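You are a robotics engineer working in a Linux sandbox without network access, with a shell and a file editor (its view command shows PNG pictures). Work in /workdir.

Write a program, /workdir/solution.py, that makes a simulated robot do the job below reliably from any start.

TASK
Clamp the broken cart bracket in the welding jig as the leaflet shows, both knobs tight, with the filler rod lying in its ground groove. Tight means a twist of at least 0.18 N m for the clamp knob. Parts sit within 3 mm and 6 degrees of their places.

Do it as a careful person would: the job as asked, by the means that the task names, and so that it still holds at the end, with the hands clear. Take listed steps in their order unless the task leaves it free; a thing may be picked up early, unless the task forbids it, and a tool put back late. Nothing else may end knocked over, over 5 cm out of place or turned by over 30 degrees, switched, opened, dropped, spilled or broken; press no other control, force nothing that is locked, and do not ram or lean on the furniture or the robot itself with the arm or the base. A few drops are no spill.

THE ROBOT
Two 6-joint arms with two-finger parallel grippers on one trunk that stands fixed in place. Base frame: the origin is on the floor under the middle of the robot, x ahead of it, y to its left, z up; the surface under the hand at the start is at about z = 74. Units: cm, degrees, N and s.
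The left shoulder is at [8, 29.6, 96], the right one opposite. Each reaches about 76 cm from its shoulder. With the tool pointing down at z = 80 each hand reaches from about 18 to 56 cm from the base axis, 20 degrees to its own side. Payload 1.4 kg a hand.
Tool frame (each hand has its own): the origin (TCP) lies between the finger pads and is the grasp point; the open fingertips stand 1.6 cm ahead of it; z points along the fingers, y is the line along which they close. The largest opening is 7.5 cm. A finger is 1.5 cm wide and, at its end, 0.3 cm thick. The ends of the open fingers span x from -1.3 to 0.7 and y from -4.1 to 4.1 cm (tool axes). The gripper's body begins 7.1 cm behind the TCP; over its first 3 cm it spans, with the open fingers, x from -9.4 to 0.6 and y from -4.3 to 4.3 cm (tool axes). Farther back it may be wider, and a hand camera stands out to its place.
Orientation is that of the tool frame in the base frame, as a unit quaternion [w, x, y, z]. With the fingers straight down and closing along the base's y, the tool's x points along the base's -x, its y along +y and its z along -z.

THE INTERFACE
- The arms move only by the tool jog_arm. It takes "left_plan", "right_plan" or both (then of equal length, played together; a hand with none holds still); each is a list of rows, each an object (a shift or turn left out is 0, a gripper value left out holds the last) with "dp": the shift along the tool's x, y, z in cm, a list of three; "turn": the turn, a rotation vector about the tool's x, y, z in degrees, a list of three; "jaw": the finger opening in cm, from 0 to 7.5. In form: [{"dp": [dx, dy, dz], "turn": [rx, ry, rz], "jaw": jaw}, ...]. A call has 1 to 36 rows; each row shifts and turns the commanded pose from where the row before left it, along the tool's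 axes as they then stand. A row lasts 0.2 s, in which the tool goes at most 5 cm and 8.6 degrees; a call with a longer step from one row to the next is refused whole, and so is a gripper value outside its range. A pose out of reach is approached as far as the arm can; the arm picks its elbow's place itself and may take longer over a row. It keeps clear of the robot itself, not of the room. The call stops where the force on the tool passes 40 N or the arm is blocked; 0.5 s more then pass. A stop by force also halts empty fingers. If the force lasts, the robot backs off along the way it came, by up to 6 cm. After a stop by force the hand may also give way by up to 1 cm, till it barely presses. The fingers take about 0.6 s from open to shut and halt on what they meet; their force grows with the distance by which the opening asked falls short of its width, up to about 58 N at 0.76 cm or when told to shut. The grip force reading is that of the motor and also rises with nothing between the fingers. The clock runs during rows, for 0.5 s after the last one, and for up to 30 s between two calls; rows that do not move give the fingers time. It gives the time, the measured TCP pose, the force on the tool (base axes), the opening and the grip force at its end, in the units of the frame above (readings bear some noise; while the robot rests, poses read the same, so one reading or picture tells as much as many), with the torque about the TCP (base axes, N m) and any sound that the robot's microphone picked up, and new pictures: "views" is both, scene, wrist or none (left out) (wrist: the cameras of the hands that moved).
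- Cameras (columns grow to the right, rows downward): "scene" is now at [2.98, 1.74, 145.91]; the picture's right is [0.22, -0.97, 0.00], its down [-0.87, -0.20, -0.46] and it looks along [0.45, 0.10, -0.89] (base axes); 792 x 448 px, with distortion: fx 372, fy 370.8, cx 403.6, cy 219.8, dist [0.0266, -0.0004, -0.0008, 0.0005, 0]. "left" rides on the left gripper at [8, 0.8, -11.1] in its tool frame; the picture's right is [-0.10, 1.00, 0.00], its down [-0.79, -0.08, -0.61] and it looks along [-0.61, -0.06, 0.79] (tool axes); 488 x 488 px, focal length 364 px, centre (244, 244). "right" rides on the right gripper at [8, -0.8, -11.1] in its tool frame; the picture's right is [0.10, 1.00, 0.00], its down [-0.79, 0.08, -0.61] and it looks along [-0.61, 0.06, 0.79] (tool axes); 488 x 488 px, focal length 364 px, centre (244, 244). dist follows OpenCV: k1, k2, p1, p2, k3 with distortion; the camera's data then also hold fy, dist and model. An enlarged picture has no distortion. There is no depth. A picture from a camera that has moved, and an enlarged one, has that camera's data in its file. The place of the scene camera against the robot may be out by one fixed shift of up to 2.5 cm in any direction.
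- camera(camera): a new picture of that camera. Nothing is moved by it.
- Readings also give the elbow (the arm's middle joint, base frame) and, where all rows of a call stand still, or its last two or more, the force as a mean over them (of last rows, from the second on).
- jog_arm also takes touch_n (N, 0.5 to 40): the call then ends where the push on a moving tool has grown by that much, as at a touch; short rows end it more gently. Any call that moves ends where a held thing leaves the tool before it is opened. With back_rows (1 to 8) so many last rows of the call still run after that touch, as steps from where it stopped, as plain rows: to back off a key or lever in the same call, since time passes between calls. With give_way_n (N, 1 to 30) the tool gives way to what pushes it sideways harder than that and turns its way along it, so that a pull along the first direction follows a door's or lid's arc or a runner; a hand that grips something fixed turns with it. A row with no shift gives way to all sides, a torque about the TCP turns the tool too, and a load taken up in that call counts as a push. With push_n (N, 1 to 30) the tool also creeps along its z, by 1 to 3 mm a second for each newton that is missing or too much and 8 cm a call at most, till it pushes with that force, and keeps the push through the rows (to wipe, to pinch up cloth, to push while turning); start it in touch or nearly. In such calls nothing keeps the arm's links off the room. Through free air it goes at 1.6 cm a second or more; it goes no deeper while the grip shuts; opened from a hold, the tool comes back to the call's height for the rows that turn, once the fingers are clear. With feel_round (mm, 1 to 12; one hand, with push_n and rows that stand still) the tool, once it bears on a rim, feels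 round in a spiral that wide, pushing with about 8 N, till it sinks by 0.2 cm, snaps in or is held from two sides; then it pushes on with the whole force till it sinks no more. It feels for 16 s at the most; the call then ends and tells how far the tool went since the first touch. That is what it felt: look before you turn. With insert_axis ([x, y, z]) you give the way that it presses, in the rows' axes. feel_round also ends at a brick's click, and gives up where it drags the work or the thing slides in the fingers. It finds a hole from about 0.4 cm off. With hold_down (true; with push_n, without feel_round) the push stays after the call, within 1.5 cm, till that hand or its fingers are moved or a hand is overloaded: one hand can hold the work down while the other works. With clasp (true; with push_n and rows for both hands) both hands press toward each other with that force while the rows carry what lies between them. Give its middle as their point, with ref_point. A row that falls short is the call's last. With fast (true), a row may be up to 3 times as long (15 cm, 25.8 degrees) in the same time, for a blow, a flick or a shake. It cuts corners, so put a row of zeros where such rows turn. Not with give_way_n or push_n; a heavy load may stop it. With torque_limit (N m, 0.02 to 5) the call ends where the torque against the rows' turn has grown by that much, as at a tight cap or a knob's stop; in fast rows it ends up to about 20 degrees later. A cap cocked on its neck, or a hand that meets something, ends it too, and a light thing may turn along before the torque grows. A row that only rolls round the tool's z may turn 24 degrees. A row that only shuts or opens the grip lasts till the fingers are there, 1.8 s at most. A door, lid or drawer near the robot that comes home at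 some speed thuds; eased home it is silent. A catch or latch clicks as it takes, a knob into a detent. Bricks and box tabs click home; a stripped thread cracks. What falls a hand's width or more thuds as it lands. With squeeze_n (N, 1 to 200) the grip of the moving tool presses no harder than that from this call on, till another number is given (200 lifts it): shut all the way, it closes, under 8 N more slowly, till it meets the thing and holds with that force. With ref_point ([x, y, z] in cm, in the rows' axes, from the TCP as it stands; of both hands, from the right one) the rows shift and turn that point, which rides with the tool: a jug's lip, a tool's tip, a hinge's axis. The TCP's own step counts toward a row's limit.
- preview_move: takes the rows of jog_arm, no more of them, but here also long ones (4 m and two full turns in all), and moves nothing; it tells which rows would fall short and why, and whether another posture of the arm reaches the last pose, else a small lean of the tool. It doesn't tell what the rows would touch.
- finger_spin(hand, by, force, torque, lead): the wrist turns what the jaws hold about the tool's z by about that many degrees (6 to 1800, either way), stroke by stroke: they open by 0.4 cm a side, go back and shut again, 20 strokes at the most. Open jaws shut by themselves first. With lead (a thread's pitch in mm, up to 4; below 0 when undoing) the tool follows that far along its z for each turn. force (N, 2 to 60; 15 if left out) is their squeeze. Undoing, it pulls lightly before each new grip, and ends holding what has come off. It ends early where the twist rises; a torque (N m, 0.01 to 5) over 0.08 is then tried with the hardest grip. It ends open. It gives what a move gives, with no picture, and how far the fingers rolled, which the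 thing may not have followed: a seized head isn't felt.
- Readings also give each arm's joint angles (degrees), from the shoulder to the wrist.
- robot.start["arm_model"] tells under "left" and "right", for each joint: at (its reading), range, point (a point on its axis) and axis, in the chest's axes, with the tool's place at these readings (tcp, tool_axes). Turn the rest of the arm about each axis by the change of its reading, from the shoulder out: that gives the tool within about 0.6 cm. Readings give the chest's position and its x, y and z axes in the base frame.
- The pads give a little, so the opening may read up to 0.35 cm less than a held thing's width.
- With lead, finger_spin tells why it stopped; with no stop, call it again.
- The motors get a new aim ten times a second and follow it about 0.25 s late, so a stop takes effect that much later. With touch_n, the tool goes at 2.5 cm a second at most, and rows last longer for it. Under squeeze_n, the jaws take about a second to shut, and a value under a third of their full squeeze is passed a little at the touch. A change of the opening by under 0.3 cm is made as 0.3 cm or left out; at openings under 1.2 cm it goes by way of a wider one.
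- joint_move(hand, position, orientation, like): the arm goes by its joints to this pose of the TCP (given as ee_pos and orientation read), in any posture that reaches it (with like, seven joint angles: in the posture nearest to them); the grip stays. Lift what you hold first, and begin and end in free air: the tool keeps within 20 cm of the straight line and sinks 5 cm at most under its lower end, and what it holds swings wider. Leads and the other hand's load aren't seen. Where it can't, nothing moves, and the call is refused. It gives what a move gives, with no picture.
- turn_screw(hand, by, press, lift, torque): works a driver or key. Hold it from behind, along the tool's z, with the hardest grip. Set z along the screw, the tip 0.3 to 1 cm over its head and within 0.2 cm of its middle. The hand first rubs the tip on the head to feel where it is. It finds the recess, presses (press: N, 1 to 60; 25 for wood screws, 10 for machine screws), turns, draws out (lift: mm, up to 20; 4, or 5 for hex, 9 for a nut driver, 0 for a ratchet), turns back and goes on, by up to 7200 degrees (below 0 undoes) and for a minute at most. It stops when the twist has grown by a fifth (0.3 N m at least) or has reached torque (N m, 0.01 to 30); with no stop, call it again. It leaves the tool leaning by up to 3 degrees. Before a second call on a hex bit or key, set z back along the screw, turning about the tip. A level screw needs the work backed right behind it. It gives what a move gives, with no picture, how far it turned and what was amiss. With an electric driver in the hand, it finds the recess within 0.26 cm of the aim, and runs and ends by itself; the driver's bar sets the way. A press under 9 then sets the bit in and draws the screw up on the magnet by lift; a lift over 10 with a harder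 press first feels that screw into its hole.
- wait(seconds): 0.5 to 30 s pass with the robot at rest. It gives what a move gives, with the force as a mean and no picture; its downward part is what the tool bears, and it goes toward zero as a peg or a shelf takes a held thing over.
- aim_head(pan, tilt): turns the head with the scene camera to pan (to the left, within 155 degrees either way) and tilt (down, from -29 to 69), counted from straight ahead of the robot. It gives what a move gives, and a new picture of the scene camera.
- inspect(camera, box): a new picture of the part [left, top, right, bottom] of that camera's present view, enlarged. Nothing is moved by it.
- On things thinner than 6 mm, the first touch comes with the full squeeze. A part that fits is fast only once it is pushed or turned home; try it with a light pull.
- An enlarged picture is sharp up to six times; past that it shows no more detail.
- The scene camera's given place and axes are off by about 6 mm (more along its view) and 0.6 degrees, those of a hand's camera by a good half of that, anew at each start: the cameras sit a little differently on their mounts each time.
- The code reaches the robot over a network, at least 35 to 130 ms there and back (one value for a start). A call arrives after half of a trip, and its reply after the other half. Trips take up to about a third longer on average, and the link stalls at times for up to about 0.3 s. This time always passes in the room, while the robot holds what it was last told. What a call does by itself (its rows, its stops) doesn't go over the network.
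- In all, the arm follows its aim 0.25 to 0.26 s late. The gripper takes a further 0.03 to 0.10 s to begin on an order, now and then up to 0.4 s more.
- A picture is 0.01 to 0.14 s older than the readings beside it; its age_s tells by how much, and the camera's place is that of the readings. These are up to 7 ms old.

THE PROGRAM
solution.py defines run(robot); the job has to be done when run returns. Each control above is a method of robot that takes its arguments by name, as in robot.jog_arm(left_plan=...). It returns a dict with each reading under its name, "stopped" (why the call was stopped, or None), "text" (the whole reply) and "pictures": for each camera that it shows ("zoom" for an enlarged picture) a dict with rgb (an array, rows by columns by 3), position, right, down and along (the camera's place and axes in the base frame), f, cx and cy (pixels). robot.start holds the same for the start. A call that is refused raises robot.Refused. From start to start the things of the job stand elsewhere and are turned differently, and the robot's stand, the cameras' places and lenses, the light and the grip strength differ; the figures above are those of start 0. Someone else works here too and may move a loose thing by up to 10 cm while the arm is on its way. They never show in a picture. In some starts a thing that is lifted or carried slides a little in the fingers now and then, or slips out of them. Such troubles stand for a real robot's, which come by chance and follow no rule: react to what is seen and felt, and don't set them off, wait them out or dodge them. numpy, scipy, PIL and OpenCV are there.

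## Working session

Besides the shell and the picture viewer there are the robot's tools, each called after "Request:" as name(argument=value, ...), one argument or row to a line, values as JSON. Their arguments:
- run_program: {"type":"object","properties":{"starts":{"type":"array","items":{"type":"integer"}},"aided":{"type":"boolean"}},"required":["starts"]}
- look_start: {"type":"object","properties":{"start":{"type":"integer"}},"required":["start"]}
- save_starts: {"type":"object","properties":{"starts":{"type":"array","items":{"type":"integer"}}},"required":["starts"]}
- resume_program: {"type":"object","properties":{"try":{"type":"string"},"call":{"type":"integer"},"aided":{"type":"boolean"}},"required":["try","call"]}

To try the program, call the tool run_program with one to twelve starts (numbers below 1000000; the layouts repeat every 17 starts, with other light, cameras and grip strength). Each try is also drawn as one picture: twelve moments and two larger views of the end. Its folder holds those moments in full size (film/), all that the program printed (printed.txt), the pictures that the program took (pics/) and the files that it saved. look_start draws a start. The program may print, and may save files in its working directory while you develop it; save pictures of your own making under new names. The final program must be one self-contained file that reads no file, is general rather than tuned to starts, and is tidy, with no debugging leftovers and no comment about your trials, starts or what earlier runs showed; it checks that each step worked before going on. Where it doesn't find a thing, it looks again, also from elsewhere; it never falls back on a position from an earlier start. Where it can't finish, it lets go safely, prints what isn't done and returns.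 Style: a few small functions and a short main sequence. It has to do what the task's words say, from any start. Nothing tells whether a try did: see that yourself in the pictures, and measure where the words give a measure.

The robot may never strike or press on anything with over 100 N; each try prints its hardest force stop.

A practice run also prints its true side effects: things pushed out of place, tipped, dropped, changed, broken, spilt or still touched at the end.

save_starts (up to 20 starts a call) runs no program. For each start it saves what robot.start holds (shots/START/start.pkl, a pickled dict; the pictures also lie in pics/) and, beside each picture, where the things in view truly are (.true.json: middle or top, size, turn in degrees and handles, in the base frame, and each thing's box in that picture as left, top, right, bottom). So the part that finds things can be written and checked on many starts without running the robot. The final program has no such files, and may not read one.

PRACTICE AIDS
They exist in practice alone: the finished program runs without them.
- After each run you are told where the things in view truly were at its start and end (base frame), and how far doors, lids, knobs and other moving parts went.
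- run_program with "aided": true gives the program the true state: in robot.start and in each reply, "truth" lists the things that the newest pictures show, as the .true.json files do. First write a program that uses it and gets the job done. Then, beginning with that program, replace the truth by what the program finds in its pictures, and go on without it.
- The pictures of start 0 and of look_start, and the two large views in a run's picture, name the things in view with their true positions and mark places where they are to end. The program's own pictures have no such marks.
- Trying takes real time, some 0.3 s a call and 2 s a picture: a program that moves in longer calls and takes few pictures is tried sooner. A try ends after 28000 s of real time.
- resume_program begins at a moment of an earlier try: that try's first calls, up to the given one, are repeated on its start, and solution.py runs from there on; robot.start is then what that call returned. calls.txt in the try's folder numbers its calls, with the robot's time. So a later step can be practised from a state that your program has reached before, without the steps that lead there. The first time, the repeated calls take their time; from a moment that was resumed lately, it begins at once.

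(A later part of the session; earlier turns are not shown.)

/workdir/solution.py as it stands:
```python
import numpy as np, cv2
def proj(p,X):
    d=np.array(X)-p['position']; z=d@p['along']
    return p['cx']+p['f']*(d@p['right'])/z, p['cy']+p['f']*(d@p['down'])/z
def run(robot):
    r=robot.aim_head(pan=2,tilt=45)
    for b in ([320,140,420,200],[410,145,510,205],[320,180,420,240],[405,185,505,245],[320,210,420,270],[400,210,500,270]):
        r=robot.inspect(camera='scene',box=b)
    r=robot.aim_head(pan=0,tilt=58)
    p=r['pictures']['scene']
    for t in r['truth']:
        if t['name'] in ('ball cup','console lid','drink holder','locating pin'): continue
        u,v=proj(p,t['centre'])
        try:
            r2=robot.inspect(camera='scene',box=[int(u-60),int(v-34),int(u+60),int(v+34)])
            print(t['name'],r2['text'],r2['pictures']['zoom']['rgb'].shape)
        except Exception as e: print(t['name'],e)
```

View /workdir/v/a.png

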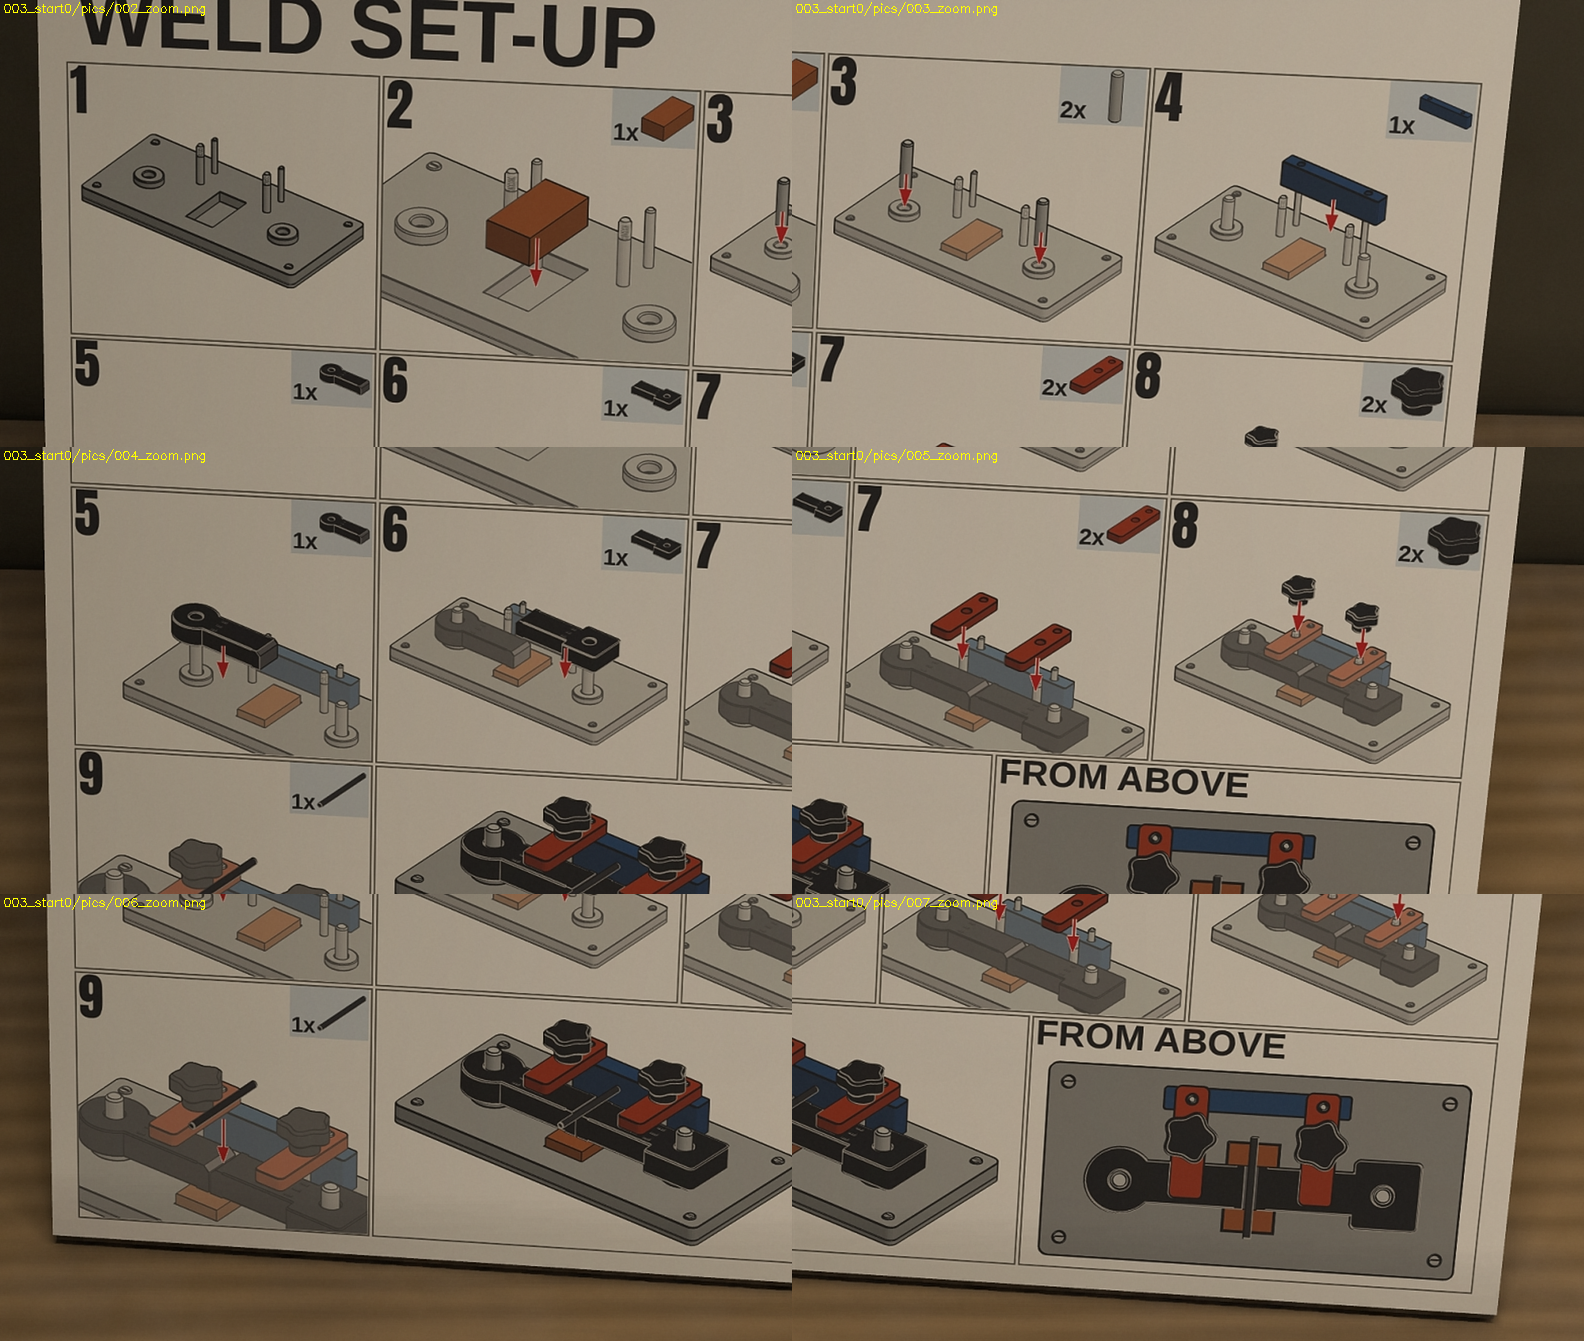

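View /workdir/v/b.png

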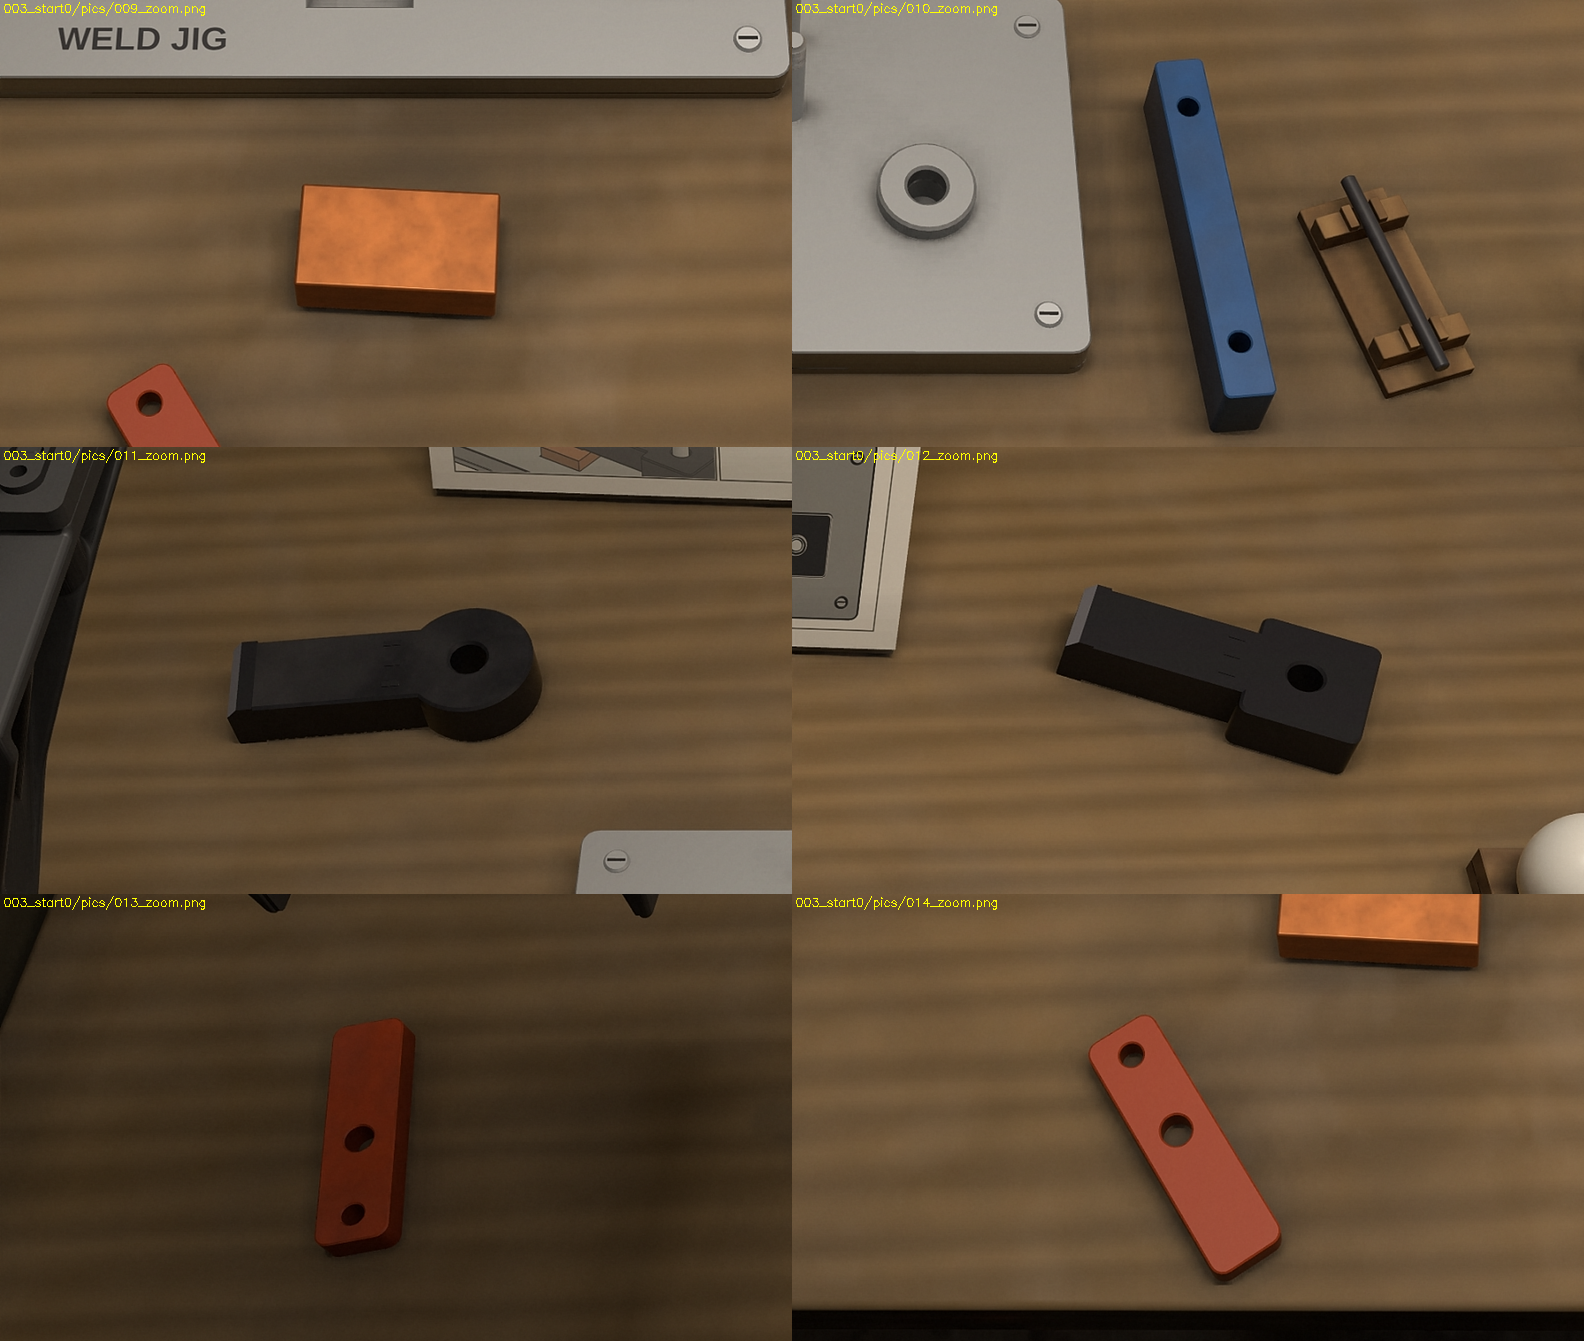

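View /workdir/v/d.png

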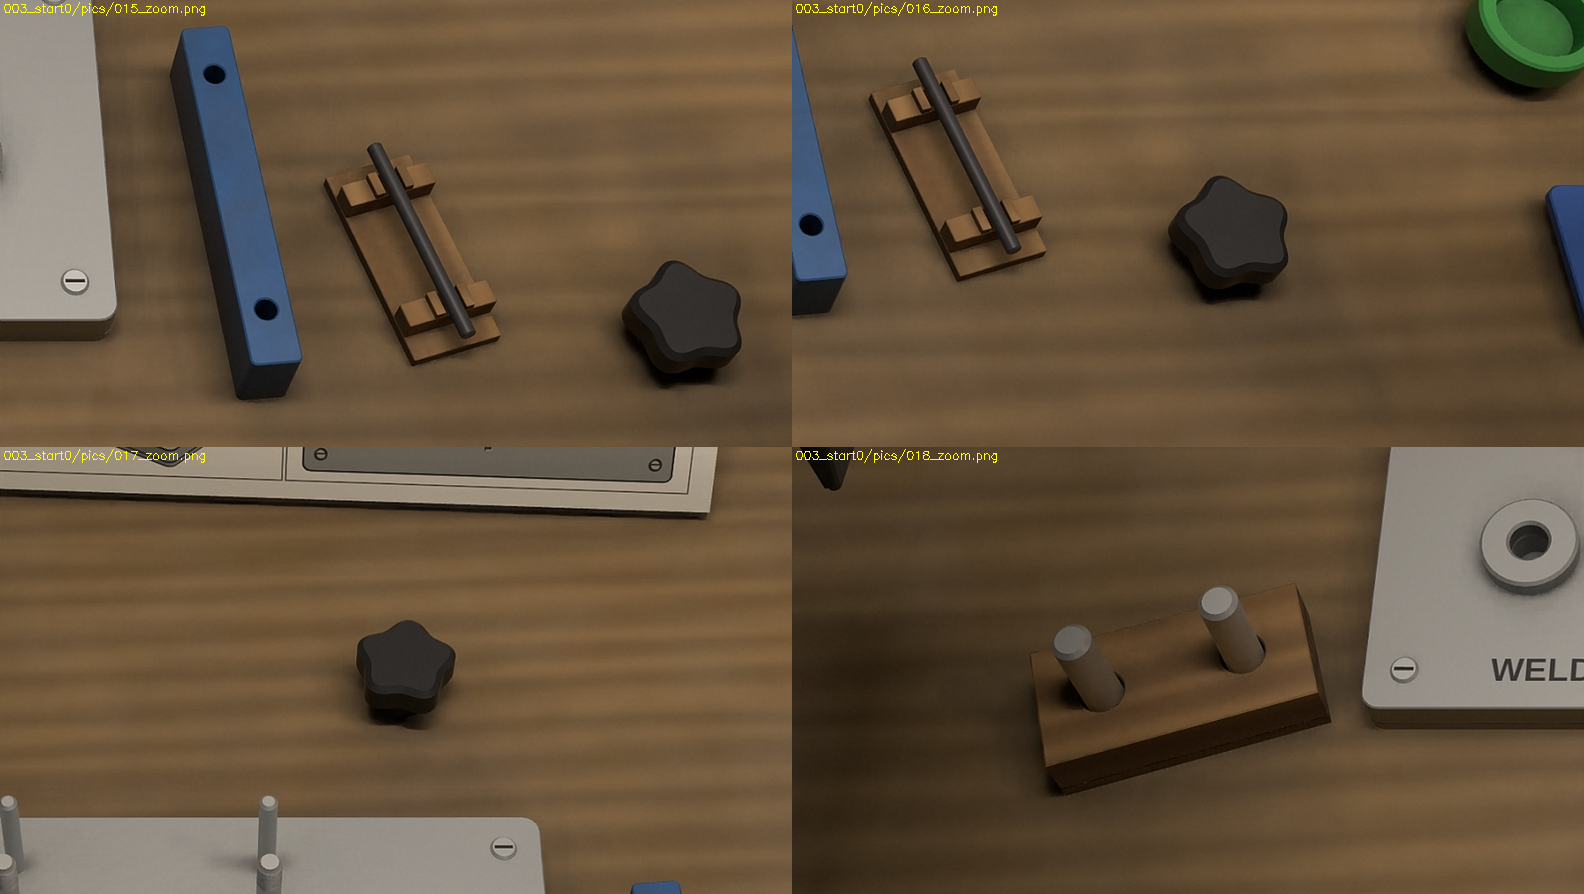

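```bash
cd /workdir; cat > /tmp/t.py <<'E'
import json,pickle,glob,numpy as np
for s in range(17):
    st=pickle.load(open(f'shots/{s}/start.pkl','rb'))
    T={}
    for f in glob.glob(f'shots/{s}/pics/*.true.json'):
        for t in json.load(open(f))['things']:
            T[(t['name'],tuple(t['centre']))]=t
    p=st['pictures']
    print(s,'L',st['left_ee_pos'],'R',st['right_ee_pos'],'chest',st['chest position'],st['head pan, tilt'],'f',p['scene']['f'],p['left']['f'],p['right']['f'],p['scene']['rgb'].shape,p['left']['rgb'].shape, np.round(p['scene']['dist'][:2],3))
    print('    ',' | '.join(f"{k[0].split()[0][:3]}{k[0].split()[1][:2]} {t['centre'][0]:.0f},{t['centre'][1]:.0f},{t['yaw']:.0f}" for k,t in sorted(T.items()) if k[0].split()[0] in('backing','heel','round','square','clamp','filler','pin')), [t['foot_top_z'][0] for k,t in T.items()][:1])
    if s==0: print(st.keys())
names=set()
for f in glob.glob(f'shots/*/pics/*.true.json'):
    for t in json.load(open(f))['things']: names.add((t['name'],tuple(t['size'])))
print(sorted(names))
E
python3 /tmp/t.py; python3 -c "import scipy,cv2,numpy;print(scipy.__version__,cv2.__version__,numpy.__version__)"; pip list 2>/dev/null | head -30; which gcc g++
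```

```text
0 L [31.25, 24.68, 102.33] R [28.93, -41.88, 97.77] chest [-0.0, -0.01, 96.0] [12.9, 62.6] f 372.0 364.1 364.1 (448, 792, 3) (488, 488, 3) [ 0.027 -0.   ]
     bacbl 32,1,177 | clakn 37,-29,79 | clakn 56,-7,-80 | clast 24,6,-57 | clast 38,41,102 | filro 40,-21,-73 | heeba 41,-16,-175 | pinbl 38,21,-73 | roubr 57,23,96 | squbr 63,-31,-112 [74.0]
dict_keys(['stopped', 'text', 'clock', 'left_ee_pos', 'left_orientation', 'left_wrist_force', 'left_moment', 'left_width', 'left_grasp_force', 'left_joint angles', 'left_elbow', 'right_ee_pos', 'right_orientation', 'right_wrist_force', 'right_moment', 'right_width', 'right_grasp_force', 'right_joint angles', 'right_elbow', 'chest position', 'chest axes', 'head pan, tilt', 'pictures', 'arm_model'])
1 L [31.15, 24.15, 102.81] R [27.28, -0.93, 98.09] chest [0.01, 0.01, 96.01] [7.1, 60.2] f 319.3 364.1 364.1 (448, 792, 3) (488, 488, 3) [ 0.027 -0.   ]
     bacbl 34,42,-57 | clakn 30,10,69 | clakn 40,-19,-177 | clast 48,45,-135 | clast 60,40,-69 | filro 36,-10,-77 | heeba 52,-17,-43 | pinbl 56,26,-111 | roubr 33,23,16 | squbr 60,3,-96 [74.0]
2 L [32.03, 23.06, 100.83] R [26.64, -6.24, 98.05] chest [0.0, 0.0, 95.99] [-10.1, 61.5] f 300.7 364.1 364.1 (448, 792, 3) (488, 488, 3) [ 0.027 -0.   ]
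     bacbl 32,20,156 | clakn 31,-5,-19 | clakn 42,-20,-123 | clast 37,34,101 | clast 73,22,-75 | filro 37,-14,-93 | heeba 32,-32,99 | pinbl 54,26,-105 | roubr 34,6,-162 | squbr 59,-26,-135 [74.0]
3 L [36.07, 22.58, 98.1] R [26.41, -7.0, 98.08] chest [-0.02, 0.01, 95.99] [8.9, 66.7] f 273.6 364.1 364.1 (448, 792, 3) (488, 488, 3) [ 0.027 -0.   ]
     bacbl 28,4,-136 | clakn 21,-21,58 | clakn 54,-5,156 | clast 32,27,-150 | clast 36,2,-175 | filro 30,-16,-84 | heeba 56,-40,148 | pinbl 52,11,-98 | roubr 43,25,110 | squbr 41,-31,-55 [74.0]
4 L [28.98, 16.57, 98.07] R [28.33, -42.35, 97.95] chest [-0.01, -0.01, 96.0] [16.5, 60.9] f 282.4 364.1 364.1 (448, 792, 3) (488, 488, 3) [ 0.027 -0.   ]
     bacbl 55,4,25 | clakn 31,-10,-7 | clakn 43,-24,-128 | clast 29,36,123 | clast 33,-1,19 | filro 34,-21,-65 | heeba 54,-22,-29 | pinbl 45,17,-71 | roubr 31,22,-78 | squbr 37,-33,-15 [74.0]
5 L [30.41, 34.16, 98.07] R [27.36, 0.19, 98.09] chest [0.0, 0.0, 96.0] [9.7, 61.3] f 349.7 364.1 364.1 (448, 792, 3) (488, 488, 3) [ 0.027 -0.   ]
     bacbl 26,27,-3 | clakn 30,6,-144 | clakn 48,-22,141 | clast 27,37,117 | clast 38,44,-131 | filro 26,-13,-122 | heeba 57,-0,73 | pinbl 60,35,-77 | roubr 55,19,-78 | squbr 38,-21,45 [74.0]
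6 L [30.06, 14.51, 102.1] R [27.84, -43.64, 102.08] chest [-0.01, -0.0, 96.01] [-2.0, 62.3] f 350.3 364.1 364.1 (448, 792, 3) (488, 488, 3) [ 0.027 -0.   ]
     bacbl 40,23,-91 | clakn 28,-3,-72 | clakn 56,-7,178 | clast 32,7,5 | clast 56,2,85 | filro 29,-25,-126 | heeba 56,-24,105 | pinbl 51,14,-104 | roubr 52,38,-153 | squbr 45,-41,52 [74.0]
7 L [32.41, 22.41, 98.08] R [26.61, -6.35, 98.04] chest [-0.01, 0.02, 95.99] [4.3, 61.4] f 334.5 364.1 364.1 (448, 792, 3) (488, 488, 3) [ 0.027 -0.   ]
     bacbl 39,11,173 | clakn 30,-13,-164 | clakn 32,7,-83 | clast 34,21,-85 | clast 36,-6,53 | filro 38,-16,-113 | heeba 50,-30,6 | pinbl 56,31,-91 | roubr 46,24,-77 | squbr 62,-28,-95 [74.0]
8 L [28.0, 27.82, 98.07] R [29.82, -39.66, 97.93] chest [0.02, 0.02, 96.0] [12.0, 58.5] f 374.7 364.1 364.1 (448, 792, 3) (488, 488, 3) [ 0.027 -0.   ]
     bacbl 60,22,121 | clakn 48,-20,-123 | clakn 63,-33,-101 | clast 32,45,85 | filro 37,-18,-52 | heeba 64,-18,-94 | roubr 41,30,165 | squbr 62,-3,-62 [74.0]
9 L [30.52, 13.51, 98.08] R [30.57, -13.46, 98.07] chest [-0.0, 0.0, 96.01] [-14.5, 64.1] f 355.0 364.1 364.1 (448, 792, 3) (488, 488, 3) [ 0.027 -0.   ]
     bacbl 55,-3,31 | clakn 26,-16,27 | clakn 45,-26,-98 | clast 29,13,-153 | clast 64,17,-14 | filro 40,-33,-59 | heeba 52,-41,-21 | pinbl 44,15,-66 | roubr 34,24,-3 | squbr 29,-36,160 [74.0]
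10 L [33.64, 20.75, 98.06] R [31.62, -10.95, 98.06] chest [-0.0, 0.0, 95.98] [-5.2, 62.4] f 272.2 364.1 364.1 (448, 792, 3) (488, 488, 3) [ 0.027 -0.   ]
     bacbl 32,8,62 | clakn 36,-8,141 | clakn 43,-33,-99 | clast 45,41,-96 | clast 54,15,-84 | filro 35,-16,-68 | heeba 68,-36,81 | pinbl 55,23,-103 | roubr 33,24,105 | squbr 54,-30,59 [74.0]
11 L [34.02, 26.73, 98.06] R [26.88, -4.74, 98.09] chest [0.0, -0.01, 96.0] [-3.1, 63.6] f 342.3 364.1 364.1 (448, 792, 3) (488, 488, 3) [ 0.027 -0.   ]
     bacbl 56,4,56 | clakn 25,-16,-101 | clakn 53,-20,-7 | clast 35,13,9 | clast 47,26,-53 | filro 35,-10,-64 | heeba 27,9,59 | pinbl 58,40,-113 | roubr 32,33,-129 | squbr 30,-25,-112 [74.0]
12 L [30.42, 13.77, 101.15] R [26.6, -6.5, 98.09] chest [0.01, 0.02, 95.99] [4.6, 64.7] f 356.2 364.1 364.1 (448, 792, 3) (488, 488, 3) [ 0.027 -0.   ]
     bacbl 31,4,-83 | clakn 29,-14,159 | clakn 32,-4,-63 | clast 34,16,57 | clast 53,19,14 | filro 28,-22,-61 | heeba 34,-31,146 | pinbl 37,28,-82 | roubr 21,13,68 | squbr 50,-31,130 [74.0]
13 L [31.44, 23.9, 102.69] R [29.56, -40.75, 97.84] chest [0.0, 0.01, 95.99] [-0.6, 59.8] f 315.8 364.1 364.1 (448, 792, 3) (488, 488, 3) [ 0.027 -0.   ]
     bacbl 36,12,-6 | clakn 40,2,-84 | clakn 76,-22,129 | clast 37,21,-59 | clast 46,23,26 | filro 42,-12,-54 | heeba 56,-27,36 | roubr 53,36,85 | squbr 42,-23,15 [74.0]
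14 L [30.87, 12.67, 98.07] R [25.73, -9.18, 102.91] chest [0.02, -0.01, 96.02] [-10.9, 61.9] f 304.8 364.1 364.1 (448, 792, 3) (488, 488, 3) [ 0.027 -0.   ]
     bacbl 58,13,-37 | clakn 31,-36,71 | clakn 47,-43,67 | clast 33,25,-29 | clast 44,23,-145 | filro 36,-13,-59 | heeba 57,-39,91 | pinbl 55,24,-101 | roubr 40,12,130 | squbr 51,-28,-105 [74.0]
15 L [31.17, 12.2, 98.08] R [30.66, -13.26, 98.08] chest [0.01, -0.01, 95.99] [-16.6, 62.3] f 335.7 364.1 364.1 (448, 792, 3) (488, 488, 3) [ 0.027 -0.   ]
     bacbl 37,21,-6 | clakn 30,-12,1 | clakn 52,-34,97 | clast 30,10,-171 | clast 43,11,-59 | filro 27,-20,-68 | heeba 28,-33,13 | pinbl 58,22,-70 | roubr 29,-1,-77 | squbr 28,-44,-166 [74.0]
16 L [31.54, 23.77, 98.05] R [27.59, 0.63, 100.1] chest [0.0, -0.01, 95.99] [3.7, 61.6] f 355.7 364.1 364.1 (448, 792, 3) (488, 488, 3) [ 0.027 -0.   ]
     bacbl 62,33,-42 | clakn 32,-6,125 | clakn 52,-16,27 | clast 30,36,125 | clast 41,20,-56 | filro 39,-18,-120 | heeba 45,-31,-59 | pinbl 48,35,-125 | roubr 28,8,-170 | squbr 36,-30,-94 [74.0]
[('backing block', (3.2, 6.0, 2.0)), ('ball cup', (4.0, 4.0, 2.2)), ('clamp knob', (3.4, 3.5, 2.3)), ('clamp strap', (2.2, 7.7, 1.0)), ('console lid', (9.8, 5.0, 2.4)), ('drink holder', (9.1, 7.6, 5.6)), ('filler rod', (0.5, 7.0, 0.5)), ('heel bar', (12.0, 1.6, 2.8)), ('locating pin', (1.2, 1.2, 5.4)), ('pin block', (8.4, 4.0, 2.3)), ('rod rest', (3.0, 6.8, 1.7)), ('round bracket half', (10.8, 4.6, 2.0)), ('square bracket half', (10.9, 4.8, 2.0)), ('stem cap', (2.8, 2.8, 1.4)), ('weld set-up leaflet', (42.0, 19.3, 26.5))]
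1.16.1 4.12.0 2.3.5which: no gcc in (/usr/local/sbin:/usr/local/bin:/usr/sbin:/usr/bin:/sbin:/bin)
which: no g++ in (/usr/local/sbin:/usr/local/bin:/usr/sbin:/usr/bin:/sbin:/bin)
```

```bash
cd /workdir; cat > /tmp/t.py <<'E'
import json,pickle,glob,numpy as np
from scipy.spatial.transform import Rotation as Ro
np.set_printoptions(precision=3,suppress=True,linewidth=150)
def fk(m,q):
    T=np.eye(4); pts=[];axs=[]
    for i in range(7):
        a=np.array(m['axis'][i]);p=np.array(m['point'][i])
        pts.append(T[:3,:3]@p+T[:3,3]);axs.append(T[:3,:3]@a)
        if not a.any(): continue
        R=Ro.from_rotvec(a/np.linalg.norm(a)*np.radians(q[i]-m['at'][i])).as_matrix()
        S=np.eye(4);S[:3,:3]=R;S[:3,3]=p-R@p;T=T@S
    return T[:3,:3]@m['tcp']+T[:3,3],T[:3,:3]@np.array(m['tool_axes']).T,np.array(pts),np.array(axs)
for s in (0,5):
    st=pickle.load(open(f'shots/{s}/start.pkl','rb'))
    for h in('left','right'):
        p,R,P,A=fk(st['arm_model'][h],[0,0,0,90,0,90,0]); print(s,h,p,'\n',R.T.ravel(),'\n',np.c_[P,A] if s==0 else '')
for s in range(17):
  for f in glob.glob(f'shots/{s}/pics/*scene.true.json'):
    print(s,[(t['name'],t['centre'],t['yaw']) for t in json.load(open(f))['things'] if t['name'] in('weld set-up leaflet','console lid','rod rest','stem cap')])
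E
python3 /tmp/t.py
```

```text
0 left [56.528 30.004 27.994] 
 [-0. -0. -1. -0.  1.  0.  1.  0. -0.] 
 [[ 6.    30.    -4.09   0.     0.    -1.   ]
 [ 8.001 29.998  0.    -0.     1.     0.   ]
 [ 8.001 29.998  0.     0.     0.     0.   ]
 [ 8.004 30.001 26.396 -0.     1.     0.   ]
 [32.502 30.003 32.398 -0.     1.     0.   ]
 [39.898 30.005 36.351  0.    -0.     1.   ]
 [43.434 30.005 32.397 -1.    -0.     0.   ]]
0 right [ 56.529 -30.001  28.005] 
 [ 0.  0. -1.  0.  1.  0.  1. -0.  0.] 
 [[  6.    -30.     -4.09    0.      0.      1.   ]
 [  8.002 -30.      0.      0.      1.      0.   ]
 [  8.002 -30.      0.      0.      0.      0.   ]
 [  7.995 -30.001  26.399   0.      1.      0.   ]
 [ 32.5   -29.993  32.402   0.      1.      0.   ]
 [ 39.895 -30.004  36.352   0.     -0.     -1.   ]
 [ 43.43  -30.006  32.4     1.     -0.      0.   ]]
5 left [56.534 29.999 28.002] 
 [-0. -0. -1. -0.  1. -0.  1.  0. -0.] 
 
5 right [ 56.536 -30.006  27.995] 
 [-0.  0. -1.  0.  1.  0.  1. -0. -0.] 
 
0 [('console lid', [36.5, -44.5, 75.2], -90.0)]
1 [('rod rest', [36.2, -10.2, 74.8], -77.0)]
2 [('rod rest', [36.8, -13.9, 74.8], -93.0)]
3 [('rod rest', [30.4, -16.0, 74.8], -84.0)]
4 [('console lid', [36.5, -49.5, 75.2], -90.0)]
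5 [('rod rest', [26.2, -12.9, 74.8], -122.0)]
6 [('console lid', [36.5, -54.5, 75.2], -90.0), ('rod rest', [29.1, -24.7, 74.8], -126.0)]
7 [('rod rest', [38.3, -15.8, 74.8], -113.0)]
8 [('console lid', [41.5, -44.5, 75.2], -90.0), ('stem cap', [31.5, -60.5, 74.7], -90.0), ('rod rest', [37.1, -18.0, 74.8], -52.0)]
9 [('rod rest', [40.3, -32.9, 74.8], -59.0)]
10 [('rod rest', [35.3, -15.5, 74.8], -68.0)]
11 [('rod rest', [34.7, -9.5, 74.8], -64.0), ('console lid', [36.5, -39.5, 75.2], -90.0)]
12 [('rod rest', [28.2, -22.3, 74.8], -61.0)]
13 [('console lid', [46.5, -44.5, 75.2], -90.0), ('stem cap', [36.5, -60.5, 74.7], -90.0)]
14 [('rod rest', [35.8, -12.9, 74.8], -59.0)]
15 [('rod rest', [26.6, -19.5, 74.8], -68.0)]
16 [('rod rest', [39.0, -17.8, 74.8], -120.0), ('weld set-up leaflet', [66.4, 5.7, 87.3], -89.0)]
```

View /workdir/v/c.png

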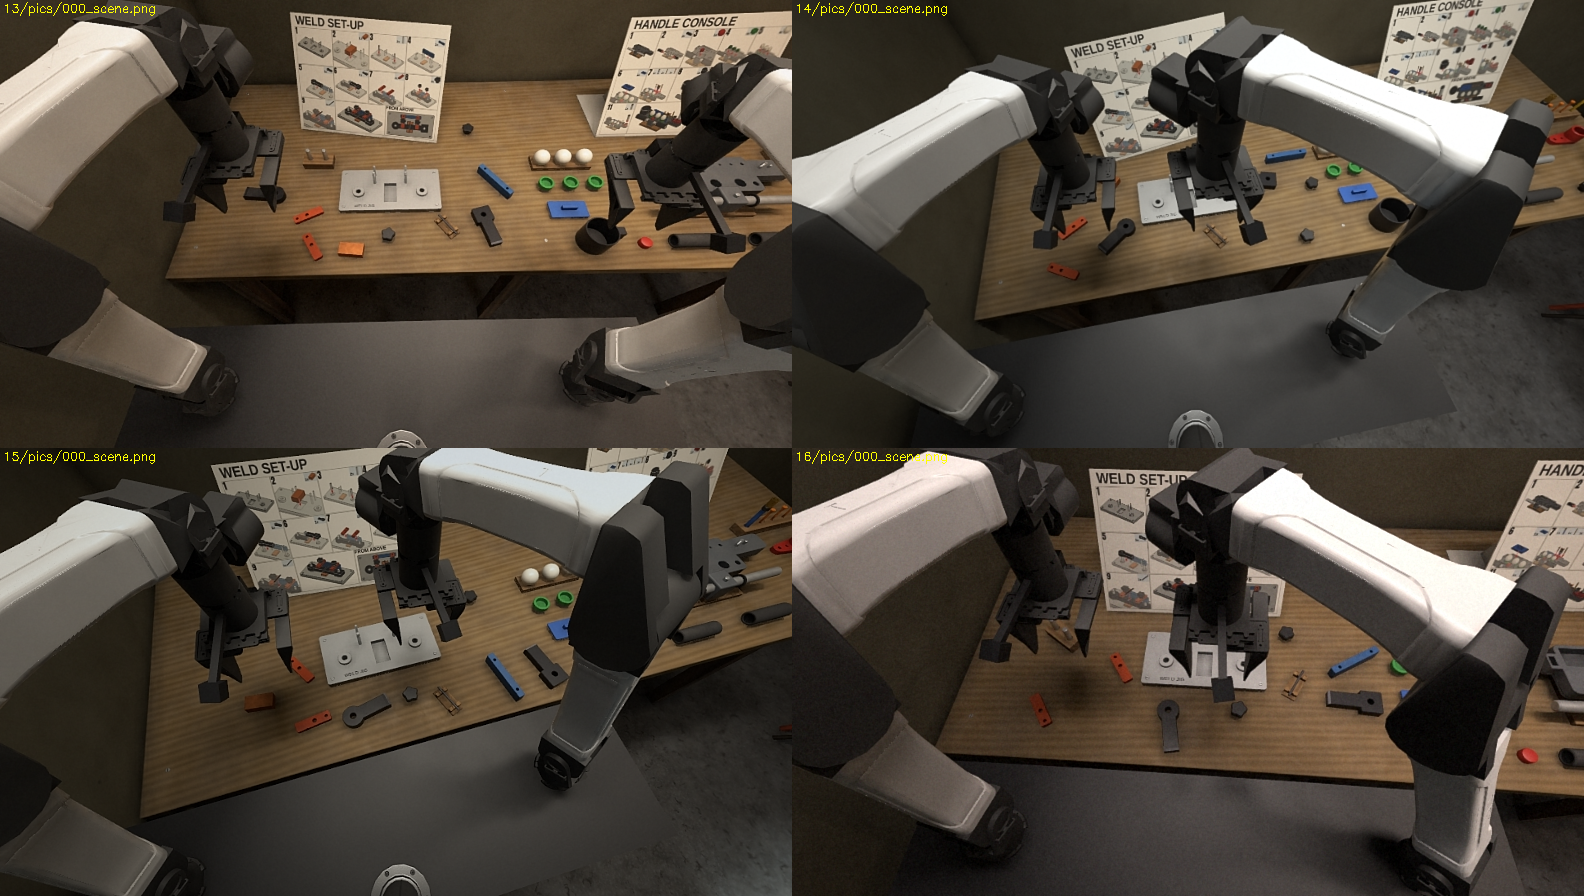

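```bash
mkdir -p /workdir/src && cd /workdir
cat > src/kin0.py <<'E'
import numpy as np, cv2, pickle, time
from scipy.spatial.transform import Rotation
SIDE = {"left": 1.0, "right": -1.0}
def rot(v): return Rotation.from_rotvec(np.radians(v)).as_matrix()
def rotvec(R): return np.degrees(Rotation.from_matrix(R).as_rotvec())
def pose(p=(0,0,0), R=None):
    T=np.eye(4); T[:3,3]=p
    if R is not None: T[:3,:3]=R
    return T
def inv(T): return pose(-T[:3,:3].T@T[:3,3], T[:3,:3].T)
DOWN=np.diag([-1.,1,-1])
def tool(p,yaw=0,tilt=0,lean=0):
    return pose(p, rot([0,0,yaw])@rot([0,-tilt,0])@rot([lean,0,0])@DOWN)
def read_pose(r,h):
    w,x,y,z=r[h+'_orientation']
    return pose(r[h+'_ee_pos'],Rotation.from_quat([x,y,z,w]).as_matrix())
def ik(h,T):
    x,z=T[:3,0],T[:3,2]
    c=T[:3,3]-16.63*z-4.4*x-[6,30*SIDE[h],96]
    a=np.arctan2(c[1],c[0]); u=np.array([np.cos(a),np.sin(a),0]); n=np.array([-u[1],u[0],0])
    yaw=np.arcsin(np.clip(z@n,-1,1)); pitch=np.arctan2(-z[2],z@u)
    r=c@u-2-7.4*np.cos(pitch); hh=c[2]+7.4*np.sin(pitch)
    d=np.hypot(r,hh); L1,L2=26.4,25.22
    if d>L1+L2: return None
    e=np.arccos((L1**2+L2**2-d*d)/(2*L1*L2)); s=np.arctan2(hh,r)+np.arccos((L1**2+d*d-L2**2)/(2*L1*d))
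    q2=90-np.degrees(s); q4=np.degrees(e)-13.76
    q5=np.degrees(pitch)-(q2+90-q4)
    x0=-np.sin(pitch)*u-np.cos(pitch)*np.array([0,0,1.])
    roll=np.degrees(np.arctan2(np.cross(x0,x)@z,x0@x))
    return np.array([-SIDE[h]*np.degrees(a),q2,0,q4,q5,90+SIDE[h]*np.degrees(yaw),-SIDE[h]*roll])
class Log:
    def __init__(s,robot):
        s.r=robot; s.Refused=robot.Refused; s.start=robot.start; s.log=[('start',{},s.strip(robot.start))]
    def strip(s,r):
        return {k:({c:{a:b for a,b in p.items() if a!='rgb'} for c,p in v.items()} if k=='pictures' else v) for k,v in r.items()}
    def __getattr__(s,n):
        f=getattr(s.r,n)
        def g(**k):
            r=f(**k); s.log.append((n,k,s.strip(r))); return r
        return g
    def save(s): pickle.dump(s.log,open('log.pkl','wb'))
def rows_between(A,B,step=3.0,turn=6.0):
    d=B[:3,3]-A[:3,3]; w=rotvec(A[:3,:3].T@B[:3,:3])
    n=int(max(1,np.ceil(np.linalg.norm(d)/step),np.ceil(np.linalg.norm(w)/turn)))
    return [dict(dp=((A[:3,:3]@rot(w*i/n)).T@d/n).tolist(),turn=(w/n).tolist()) for i in range(n)]
E
cat > /tmp/t.py <<'E'
exec(open('src/kin0.py').read())
np.set_printoptions(precision=1,suppress=True,linewidth=150)
for s in (0,5,9):
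    st=pickle.load(open(f'shots/{s}/start.pkl','rb'))
    for h in('left','right'):
        print(ik(h,read_pose(st,h)),st[h+'_joint angles'])
for p in ([18,32,104],[14,34,104],[20,36,100],[15,36,98]):
    print(p,ik('left',tool(p)),ik('left',tool(p,tilt=20)))
for p in ([44,-4,84],[44,0,88],[44,0,92]):
  for yaw in (0,30,-60,90):
    print(p,yaw,ik('right',tool(p,yaw)),ik('right',tool(p,yaw,tilt=15)))
E
python3 /tmp/t.py
```

```text
[10.   6.1  0.  91.9 84.7 89.7  9.9] [10.0, 6.0, 0.0, 88.2, 84.7, 89.7, 10.0]
[-23.3   5.5   0.   80.6  75.   90.4 -23.2] [-23.3, 5.5, 0.0, 99.4, 74.9, 90.4, -23.2]
[-8.3  4.   0.  79.8 75.6 89.8 -8.6] [-8.4, 4.0, 0.0, 100.3, 75.6, 89.7, -8.5]
[ 49.6  28.4   0.  111.2  82.6  90.1  49.5] [49.6, 28.4, 0.0, 68.7, 82.7, 90.1, 49.4]
[29.5 13.1  0.  90.2 76.9 89.6 29.4] [29.5, 13.1, 0.0, 89.8, 76.9, 89.6, 29.4]
[29.6 13.2  0.  90.4 76.9 89.8 29.5] [29.7, 13.3, 0.0, 89.5, 77.0, 89.8, 29.5]
[18, 32, 104] [ -7.  -21.3   0.   72.1  93.4  90.   -7. ] [-10.8 -38.3   0.   64.8  83.4  86.3 -10.2]
[14, 34, 104] [-17.9 -28.5   0.   68.2  96.7  90.  -17.9] [-31.8 -43.5   0.   63.9  90.2  79.6 -30.2]
[20, 36, 100] [-18.1 -17.    0.   65.6  82.6  90.  -18.1] [-25.7 -34.3   0.   56.5  72.7  81.5 -24.4]
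[15, 36, 98] [-24.1 -28.    0.   54.4  82.4  90.  -24.1] [-38.9 -44.6   0.   48.8  77.6  77.6 -37.1]
[44, -4, 84] 0 [ 31.5  58.8   0.  131.2  72.5  90.   31.5] [ 34.4  43.3   0.  104.   48.2  98.4  33.5]
[44, -4, 84] 30 [ 34.   61.6   0.  136.6  75.   90.    4. ] [ 34.4  42.6   0.  102.6  45.   91.1   4.2]
[44, -4, 84] -60 [ 28.9  47.3   0.  110.   62.8  90.   88.9] [ 34.4  47.7   0.  112.1  65.6 105.   94.6]
[44, -4, 84] 90 [ 38.7  55.    0.  124.2  69.2  90.  -51.3] [ 34.3  44.5   0.  106.2  53.1  77.7 -54.7]
[44, 0, 88] 0 None [ 38.3  48.1   0.  121.7  61.7  99.2  37.4]
[44, 0, 88] 30 None [ 38.3  47.    0.  119.4  57.6  92.1   8. ]
[44, 0, 88] -60 [ 33.1  51.8   0.  127.5  75.6  90.   93.1] [ 38.4  54.6   0.  133.8  81.4 104.8  98.6]
[44, 0, 88] 90 None [ 38.2  49.1   0.  123.6  65.1  78.3 -50.8]
[44, 0, 92] 0 None [ 38.3  48.6   0.  131.7  71.2  99.2  37.4]
[44, 0, 92] 30 None [ 38.3  47.2   0.  128.9  66.9  92.1   8. ]
[44, 0, 92] -60 [ 33.1  53.1   0.  138.8  85.8  90.   93.1] [ 38.4  57.9   0.  149.2  93.5 104.8  98.6]
[44, 0, 92] 90 None [ 38.2  49.9   0.  134.1  74.8  78.3 -50.8]
```

```bash
cd /workdir && sed -i 's/return np.array(\[-SIDE\[h\]\*np.degrees(a),q2,0,q4,q5/return np.array([-SIDE[h]*np.degrees(a),q2,0,180-q4,q5/' src/kin0.py && cat src/kin0.py > solution.py && cat >> solution.py <<'E'
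def proj(p,X):
    d=np.array(X)-p['position']; z=d@p['along']
    return np.array([p['cx']+p['f']*(d@p['right'])/z, p['cy']+p['f']*(d@p['down'])/z])
def run(robot):
    robot=Log(robot)
    r=robot.start
    plans={h:rows_between(read_pose(r,h),tool([18,34*SIDE[h],101])) for h in SIDE}
    n=max(len(p) for p in plans.values())
    r=robot.jog_arm(**{h+'_plan':p+[{}]*(n-len(p)) for h,p in plans.items()})
    print(r['text'])
    r=robot.aim_head(pan=0,tilt=58)
    p=r['pictures']['scene']
    P=np.array([proj(p,[x,y,74]) for x in (17,80) for y in (-52,52)])
    lo,hi=np.maximum(P.min(0),0),np.minimum(P.max(0),[792,448]); mid=(lo+hi)/2
    for a,b in ((lo[0],mid[0]+8),(mid[0]-8,hi[0])):
        for c,d in ((lo[1],mid[1]+8),(mid[1]-8,hi[1])):
            r=robot.inspect(camera='scene',box=[int(a),int(c),int(b),int(d)]); print(r['text'],r['pictures']['zoom']['rgb'].shape)
    robot.save()
E
```

```text
(no output)
```

Request:
run_program(
  starts=[0,13],
  aided=true,
)

```text
start 0: the program ran to its end; ended at 3 s after 6 calls; force stops 0; side effects: none; picture: runs/004_start0/film.png
truly, at the start (base frame, cm): backing block middle [31.6, 0.7, 75.0], turned 177.0 degrees; heel bar middle [41.0, -15.5, 75.4], turned -175.0 degrees; locating pin middle [37.3, 23.4, 77.2], turned -73.0 degrees; locating pin middle [38.6, 19.2, 77.2], turned -73.0 degrees; round bracket half middle [57.0, 23.2, 75.0], turned 96.0 degrees; square bracket half middle [63.1, -30.6, 75.0], turned -112.0 degrees; clamp strap middle [37.5, 41.2, 74.5], turned 102.0 degrees; clamp strap middle [24.4, 6.3, 74.5], turned -57.0 degrees; filler rod middle [39.8, -21.3, 75.6], turned -73.0 degrees; clamp knob middle [37.0, -29.0, 75.1], turned 79.0 degrees; clamp knob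 middle [56.5, -7.3, 75.1], turned -80.0 degrees; drink holder middle [27.5, -48.8, 76.8], turned -90.0 degrees; console lid middle [36.5, -44.5, 75.2], turned -90.0 degrees; ball cup middle [44.5, -40.5, 75.1], turned -90.0 degrees; ball cup middle [44.5, -47.1, 75.1], turned -90.0 degrees; pin block middle [37.9, 21.3, 75.1], turned -73.0 degrees
truly, at the end (base frame, cm): backing block middle [31.6, 0.7, 75.0], turned 177.0 degrees; heel bar middle [41.0, -15.5, 75.4], turned -175.0 degrees; locating pin middle [37.3, 23.4, 77.2], turned -73.0 degrees; locating pin middle [38.6, 19.2, 77.2], turned -73.0 degrees; round bracket half middle [57.0, 23.2, 75.0], turned 96.0 degrees; square bracket half middle [63.1, -30.6, 75.0], turned -112.0 degrees; clamp strap middle [37.5, 41.2, 74.5], turned 102.0 degrees; clamp strap middle [24.4, 6.3, 74.5], turned -57.0 degrees; filler rod middle [39.8, -21.3, 75.6], turned -73.0 degrees; clamp knob middle [37.0, -29.0, 75.1], turned 79.0 degrees; clamp knob middle [56.5, -7.3, 75.1], turned -80.0 degrees; drink holder middle [27.5, -48.8, 76.8], turned -90.0 degrees; console lid middle [36.5, -44.5, 75.2], turned -90.0 degrees; pin block middle [37.9, 21.3, 75.1], turned -73.0 degrees; rod rest middle [39.8, -21.3, 74.8], turned -73.0 degrees; ball cup middle [44.5, -40.5, 75.1], turned -90.0 degrees
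clock: 1.8
left_ee_pos: [17.88, 34.01, 101.03]
left_orientation: [0.0, 0.002, 1.0, 0.001]
left_wrist_force: [0.6, -0.9, 0.6]
left_moment: [-0.02, -0.03, -0.01]
left_width: 7.5
left_grasp_force: 0.1
left_joint angles: [-13.7, -22.3, 0.0, 115.5, 86.8, 90.1, -13.8]
left_elbow: [-1.8, 28.11, 120.39]
right_ee_pos: [18.11, -34.14, 101.03]
right_orientation: [-0.001, -0.001, 1.0, 0.001]
right_wrist_force: [0.7, -0.3, 0.8]
right_moment: [0.01, 0.0, 0.02]
right_width: 7.5
right_grasp_force: 0.1
right_joint angles: [-14.1, -21.7, 0.0, 115.1, 86.7, 89.9, -14.3]
right_elbow: [-1.49, -28.12, 120.49]
left joints allow a turn about the tool's z of: [30.0, -70.0]
right joints allow a turn about the tool's z of: [70.0, -40.0]
chest position: [-0.0, -0.01, 96.0]
chest axes: [[1.0, 0.0, 0.0], [0.0, 1.0, 0.0], [0.0, 0.0, 1.0]]
head pan, tilt: [12.9, 62.6]
2.77 times; it has an f, cx and cy of its own (447, 792, 3)
2.77 times; it has an f, cx and cy of its own (447, 792, 3)
2.76 times; it has an f, cx and cy of its own (447, 792, 3)
2.76 times; it has an f, cx and cy of its own (447, 792, 3)

start 13: the program ran to its end; ended at 3 s after 6 calls; force stops 0; side effects: none; picture: runs/004_start13/film.png
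truly, at the start (base frame, cm): backing block middle [36.0, 11.5, 75.0], turned -6.0 degrees; heel bar middle [55.7, -26.8, 75.4], turned 36.0 degrees; locating pin middle [64.2, 24.6, 77.2], turned -91.0 degrees; locating pin middle [64.1, 20.2, 77.2], turned -91.0 degrees; round bracket half middle [52.8, 35.6, 75.0], turned 85.0 degrees; square bracket half middle [41.9, -22.7, 75.0], turned 15.0 degrees; clamp strap middle [46.4, 23.4, 74.5], turned 26.0 degrees; clamp strap middle [37.3, 21.3, 74.5], turned -59.0 degrees; filler rod middle [42.3, -12.5, 75.6], turned -54.0 degrees; clamp knob middle [75.7, -21.7, 75.1], turned 129.0 degrees; clamp knob middle [39.7, 2.4, 75.1], turned -84.0 degrees; drink holder middle [37.5, -48.8, 76.8], turned -90.0 degrees; console lid middle [46.5, -44.5, 75.2], turned -90.0 degrees; stem cap middle [36.5, -60.5, 74.7], turned -90.0 degrees; ball cup middle [54.5, -40.5, 75.1], turned -90.0 degrees; ball cup middle [54.5, -47.1, 75.1], turned -90.0 degrees
truly, at the end (base frame, cm): backing block middle [36.0, 11.5, 75.0], turned -6.0 degrees; heel bar middle [55.7, -26.8, 75.4], turned 36.0 degrees; locating pin middle [64.2, 24.6, 77.2], turned -91.0 degrees; locating pin middle [64.1, 20.2, 77.2], turned -91.0 degrees; round bracket half middle [52.8, 35.6, 75.0], turned 85.0 degrees; square bracket half middle [41.9, -22.7, 75.0], turned 15.0 degrees; clamp strap middle [46.4, 23.4, 74.5], turned 26.0 degrees; clamp strap middle [37.3, 21.3, 74.5], turned -59.0 degrees; filler rod middle [42.3, -12.5, 75.6], turned -54.0 degrees; clamp knob middle [75.7, -21.7, 75.1], turned 129.0 degrees; clamp knob middle [39.7, 2.4, 75.1], turned -84.0 degrees; drink holder middle [37.5, -48.8, 76.8], turned -90.0 degrees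; console lid middle [46.5, -44.5, 75.2], turned -90.0 degrees; stem cap middle [36.5, -60.5, 74.7], turned -90.0 degrees; rod rest middle [42.3, -12.5, 74.8], turned -54.0 degrees
clock: 1.8
left_ee_pos: [18.05, 34.14, 101.06]
left_orientation: [0.0, -0.002, 1.0, 0.003]
left_wrist_force: [0.3, 0.2, 1.1]
left_moment: [-0.03, 0.0, 0.02]
left_width: 7.5
left_grasp_force: 0.0
left_joint angles: [-13.9, -22.0, 0.0, 115.2, 86.6, 90.3, -13.8]
left_elbow: [-1.6, 28.1, 120.51]
right_ee_pos: [18.06, -33.98, 100.87]
right_orientation: [0.0, 0.001, 1.0, -0.002]
right_wrist_force: [0.5, -1.1, 0.4]
right_moment: [0.03, 0.0, 0.05]
right_width: 7.5
right_grasp_force: 0.0
right_joint angles: [-13.4, -22.0, 0.0, 115.6, 86.3, 90.2, -13.4]
right_elbow: [-1.7, -28.21, 120.52]
left joints allow a turn about the tool's z of: [40.0, -70.0]
right joints allow a turn about the tool's z of: [80.0, -40.0]
chest position: [0.0, 0.01, 95.99]
chest axes: [[1.0, 0.0, 0.0], [0.0, 1.0, 0.0], [0.0, 0.0, 1.0]]
head pan, tilt: [-0.6, 59.8]
3.24 times; it has an f, cx and cy of its own (447, 792, 3)
3.24 times; it has an f, cx and cy of its own (447, 792, 3)
3.24 times; it has an f, cx and cy of its own (447, 792, 3)
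3.24 times; it has an f, cx and cy of its own (447, 792, 3)
```

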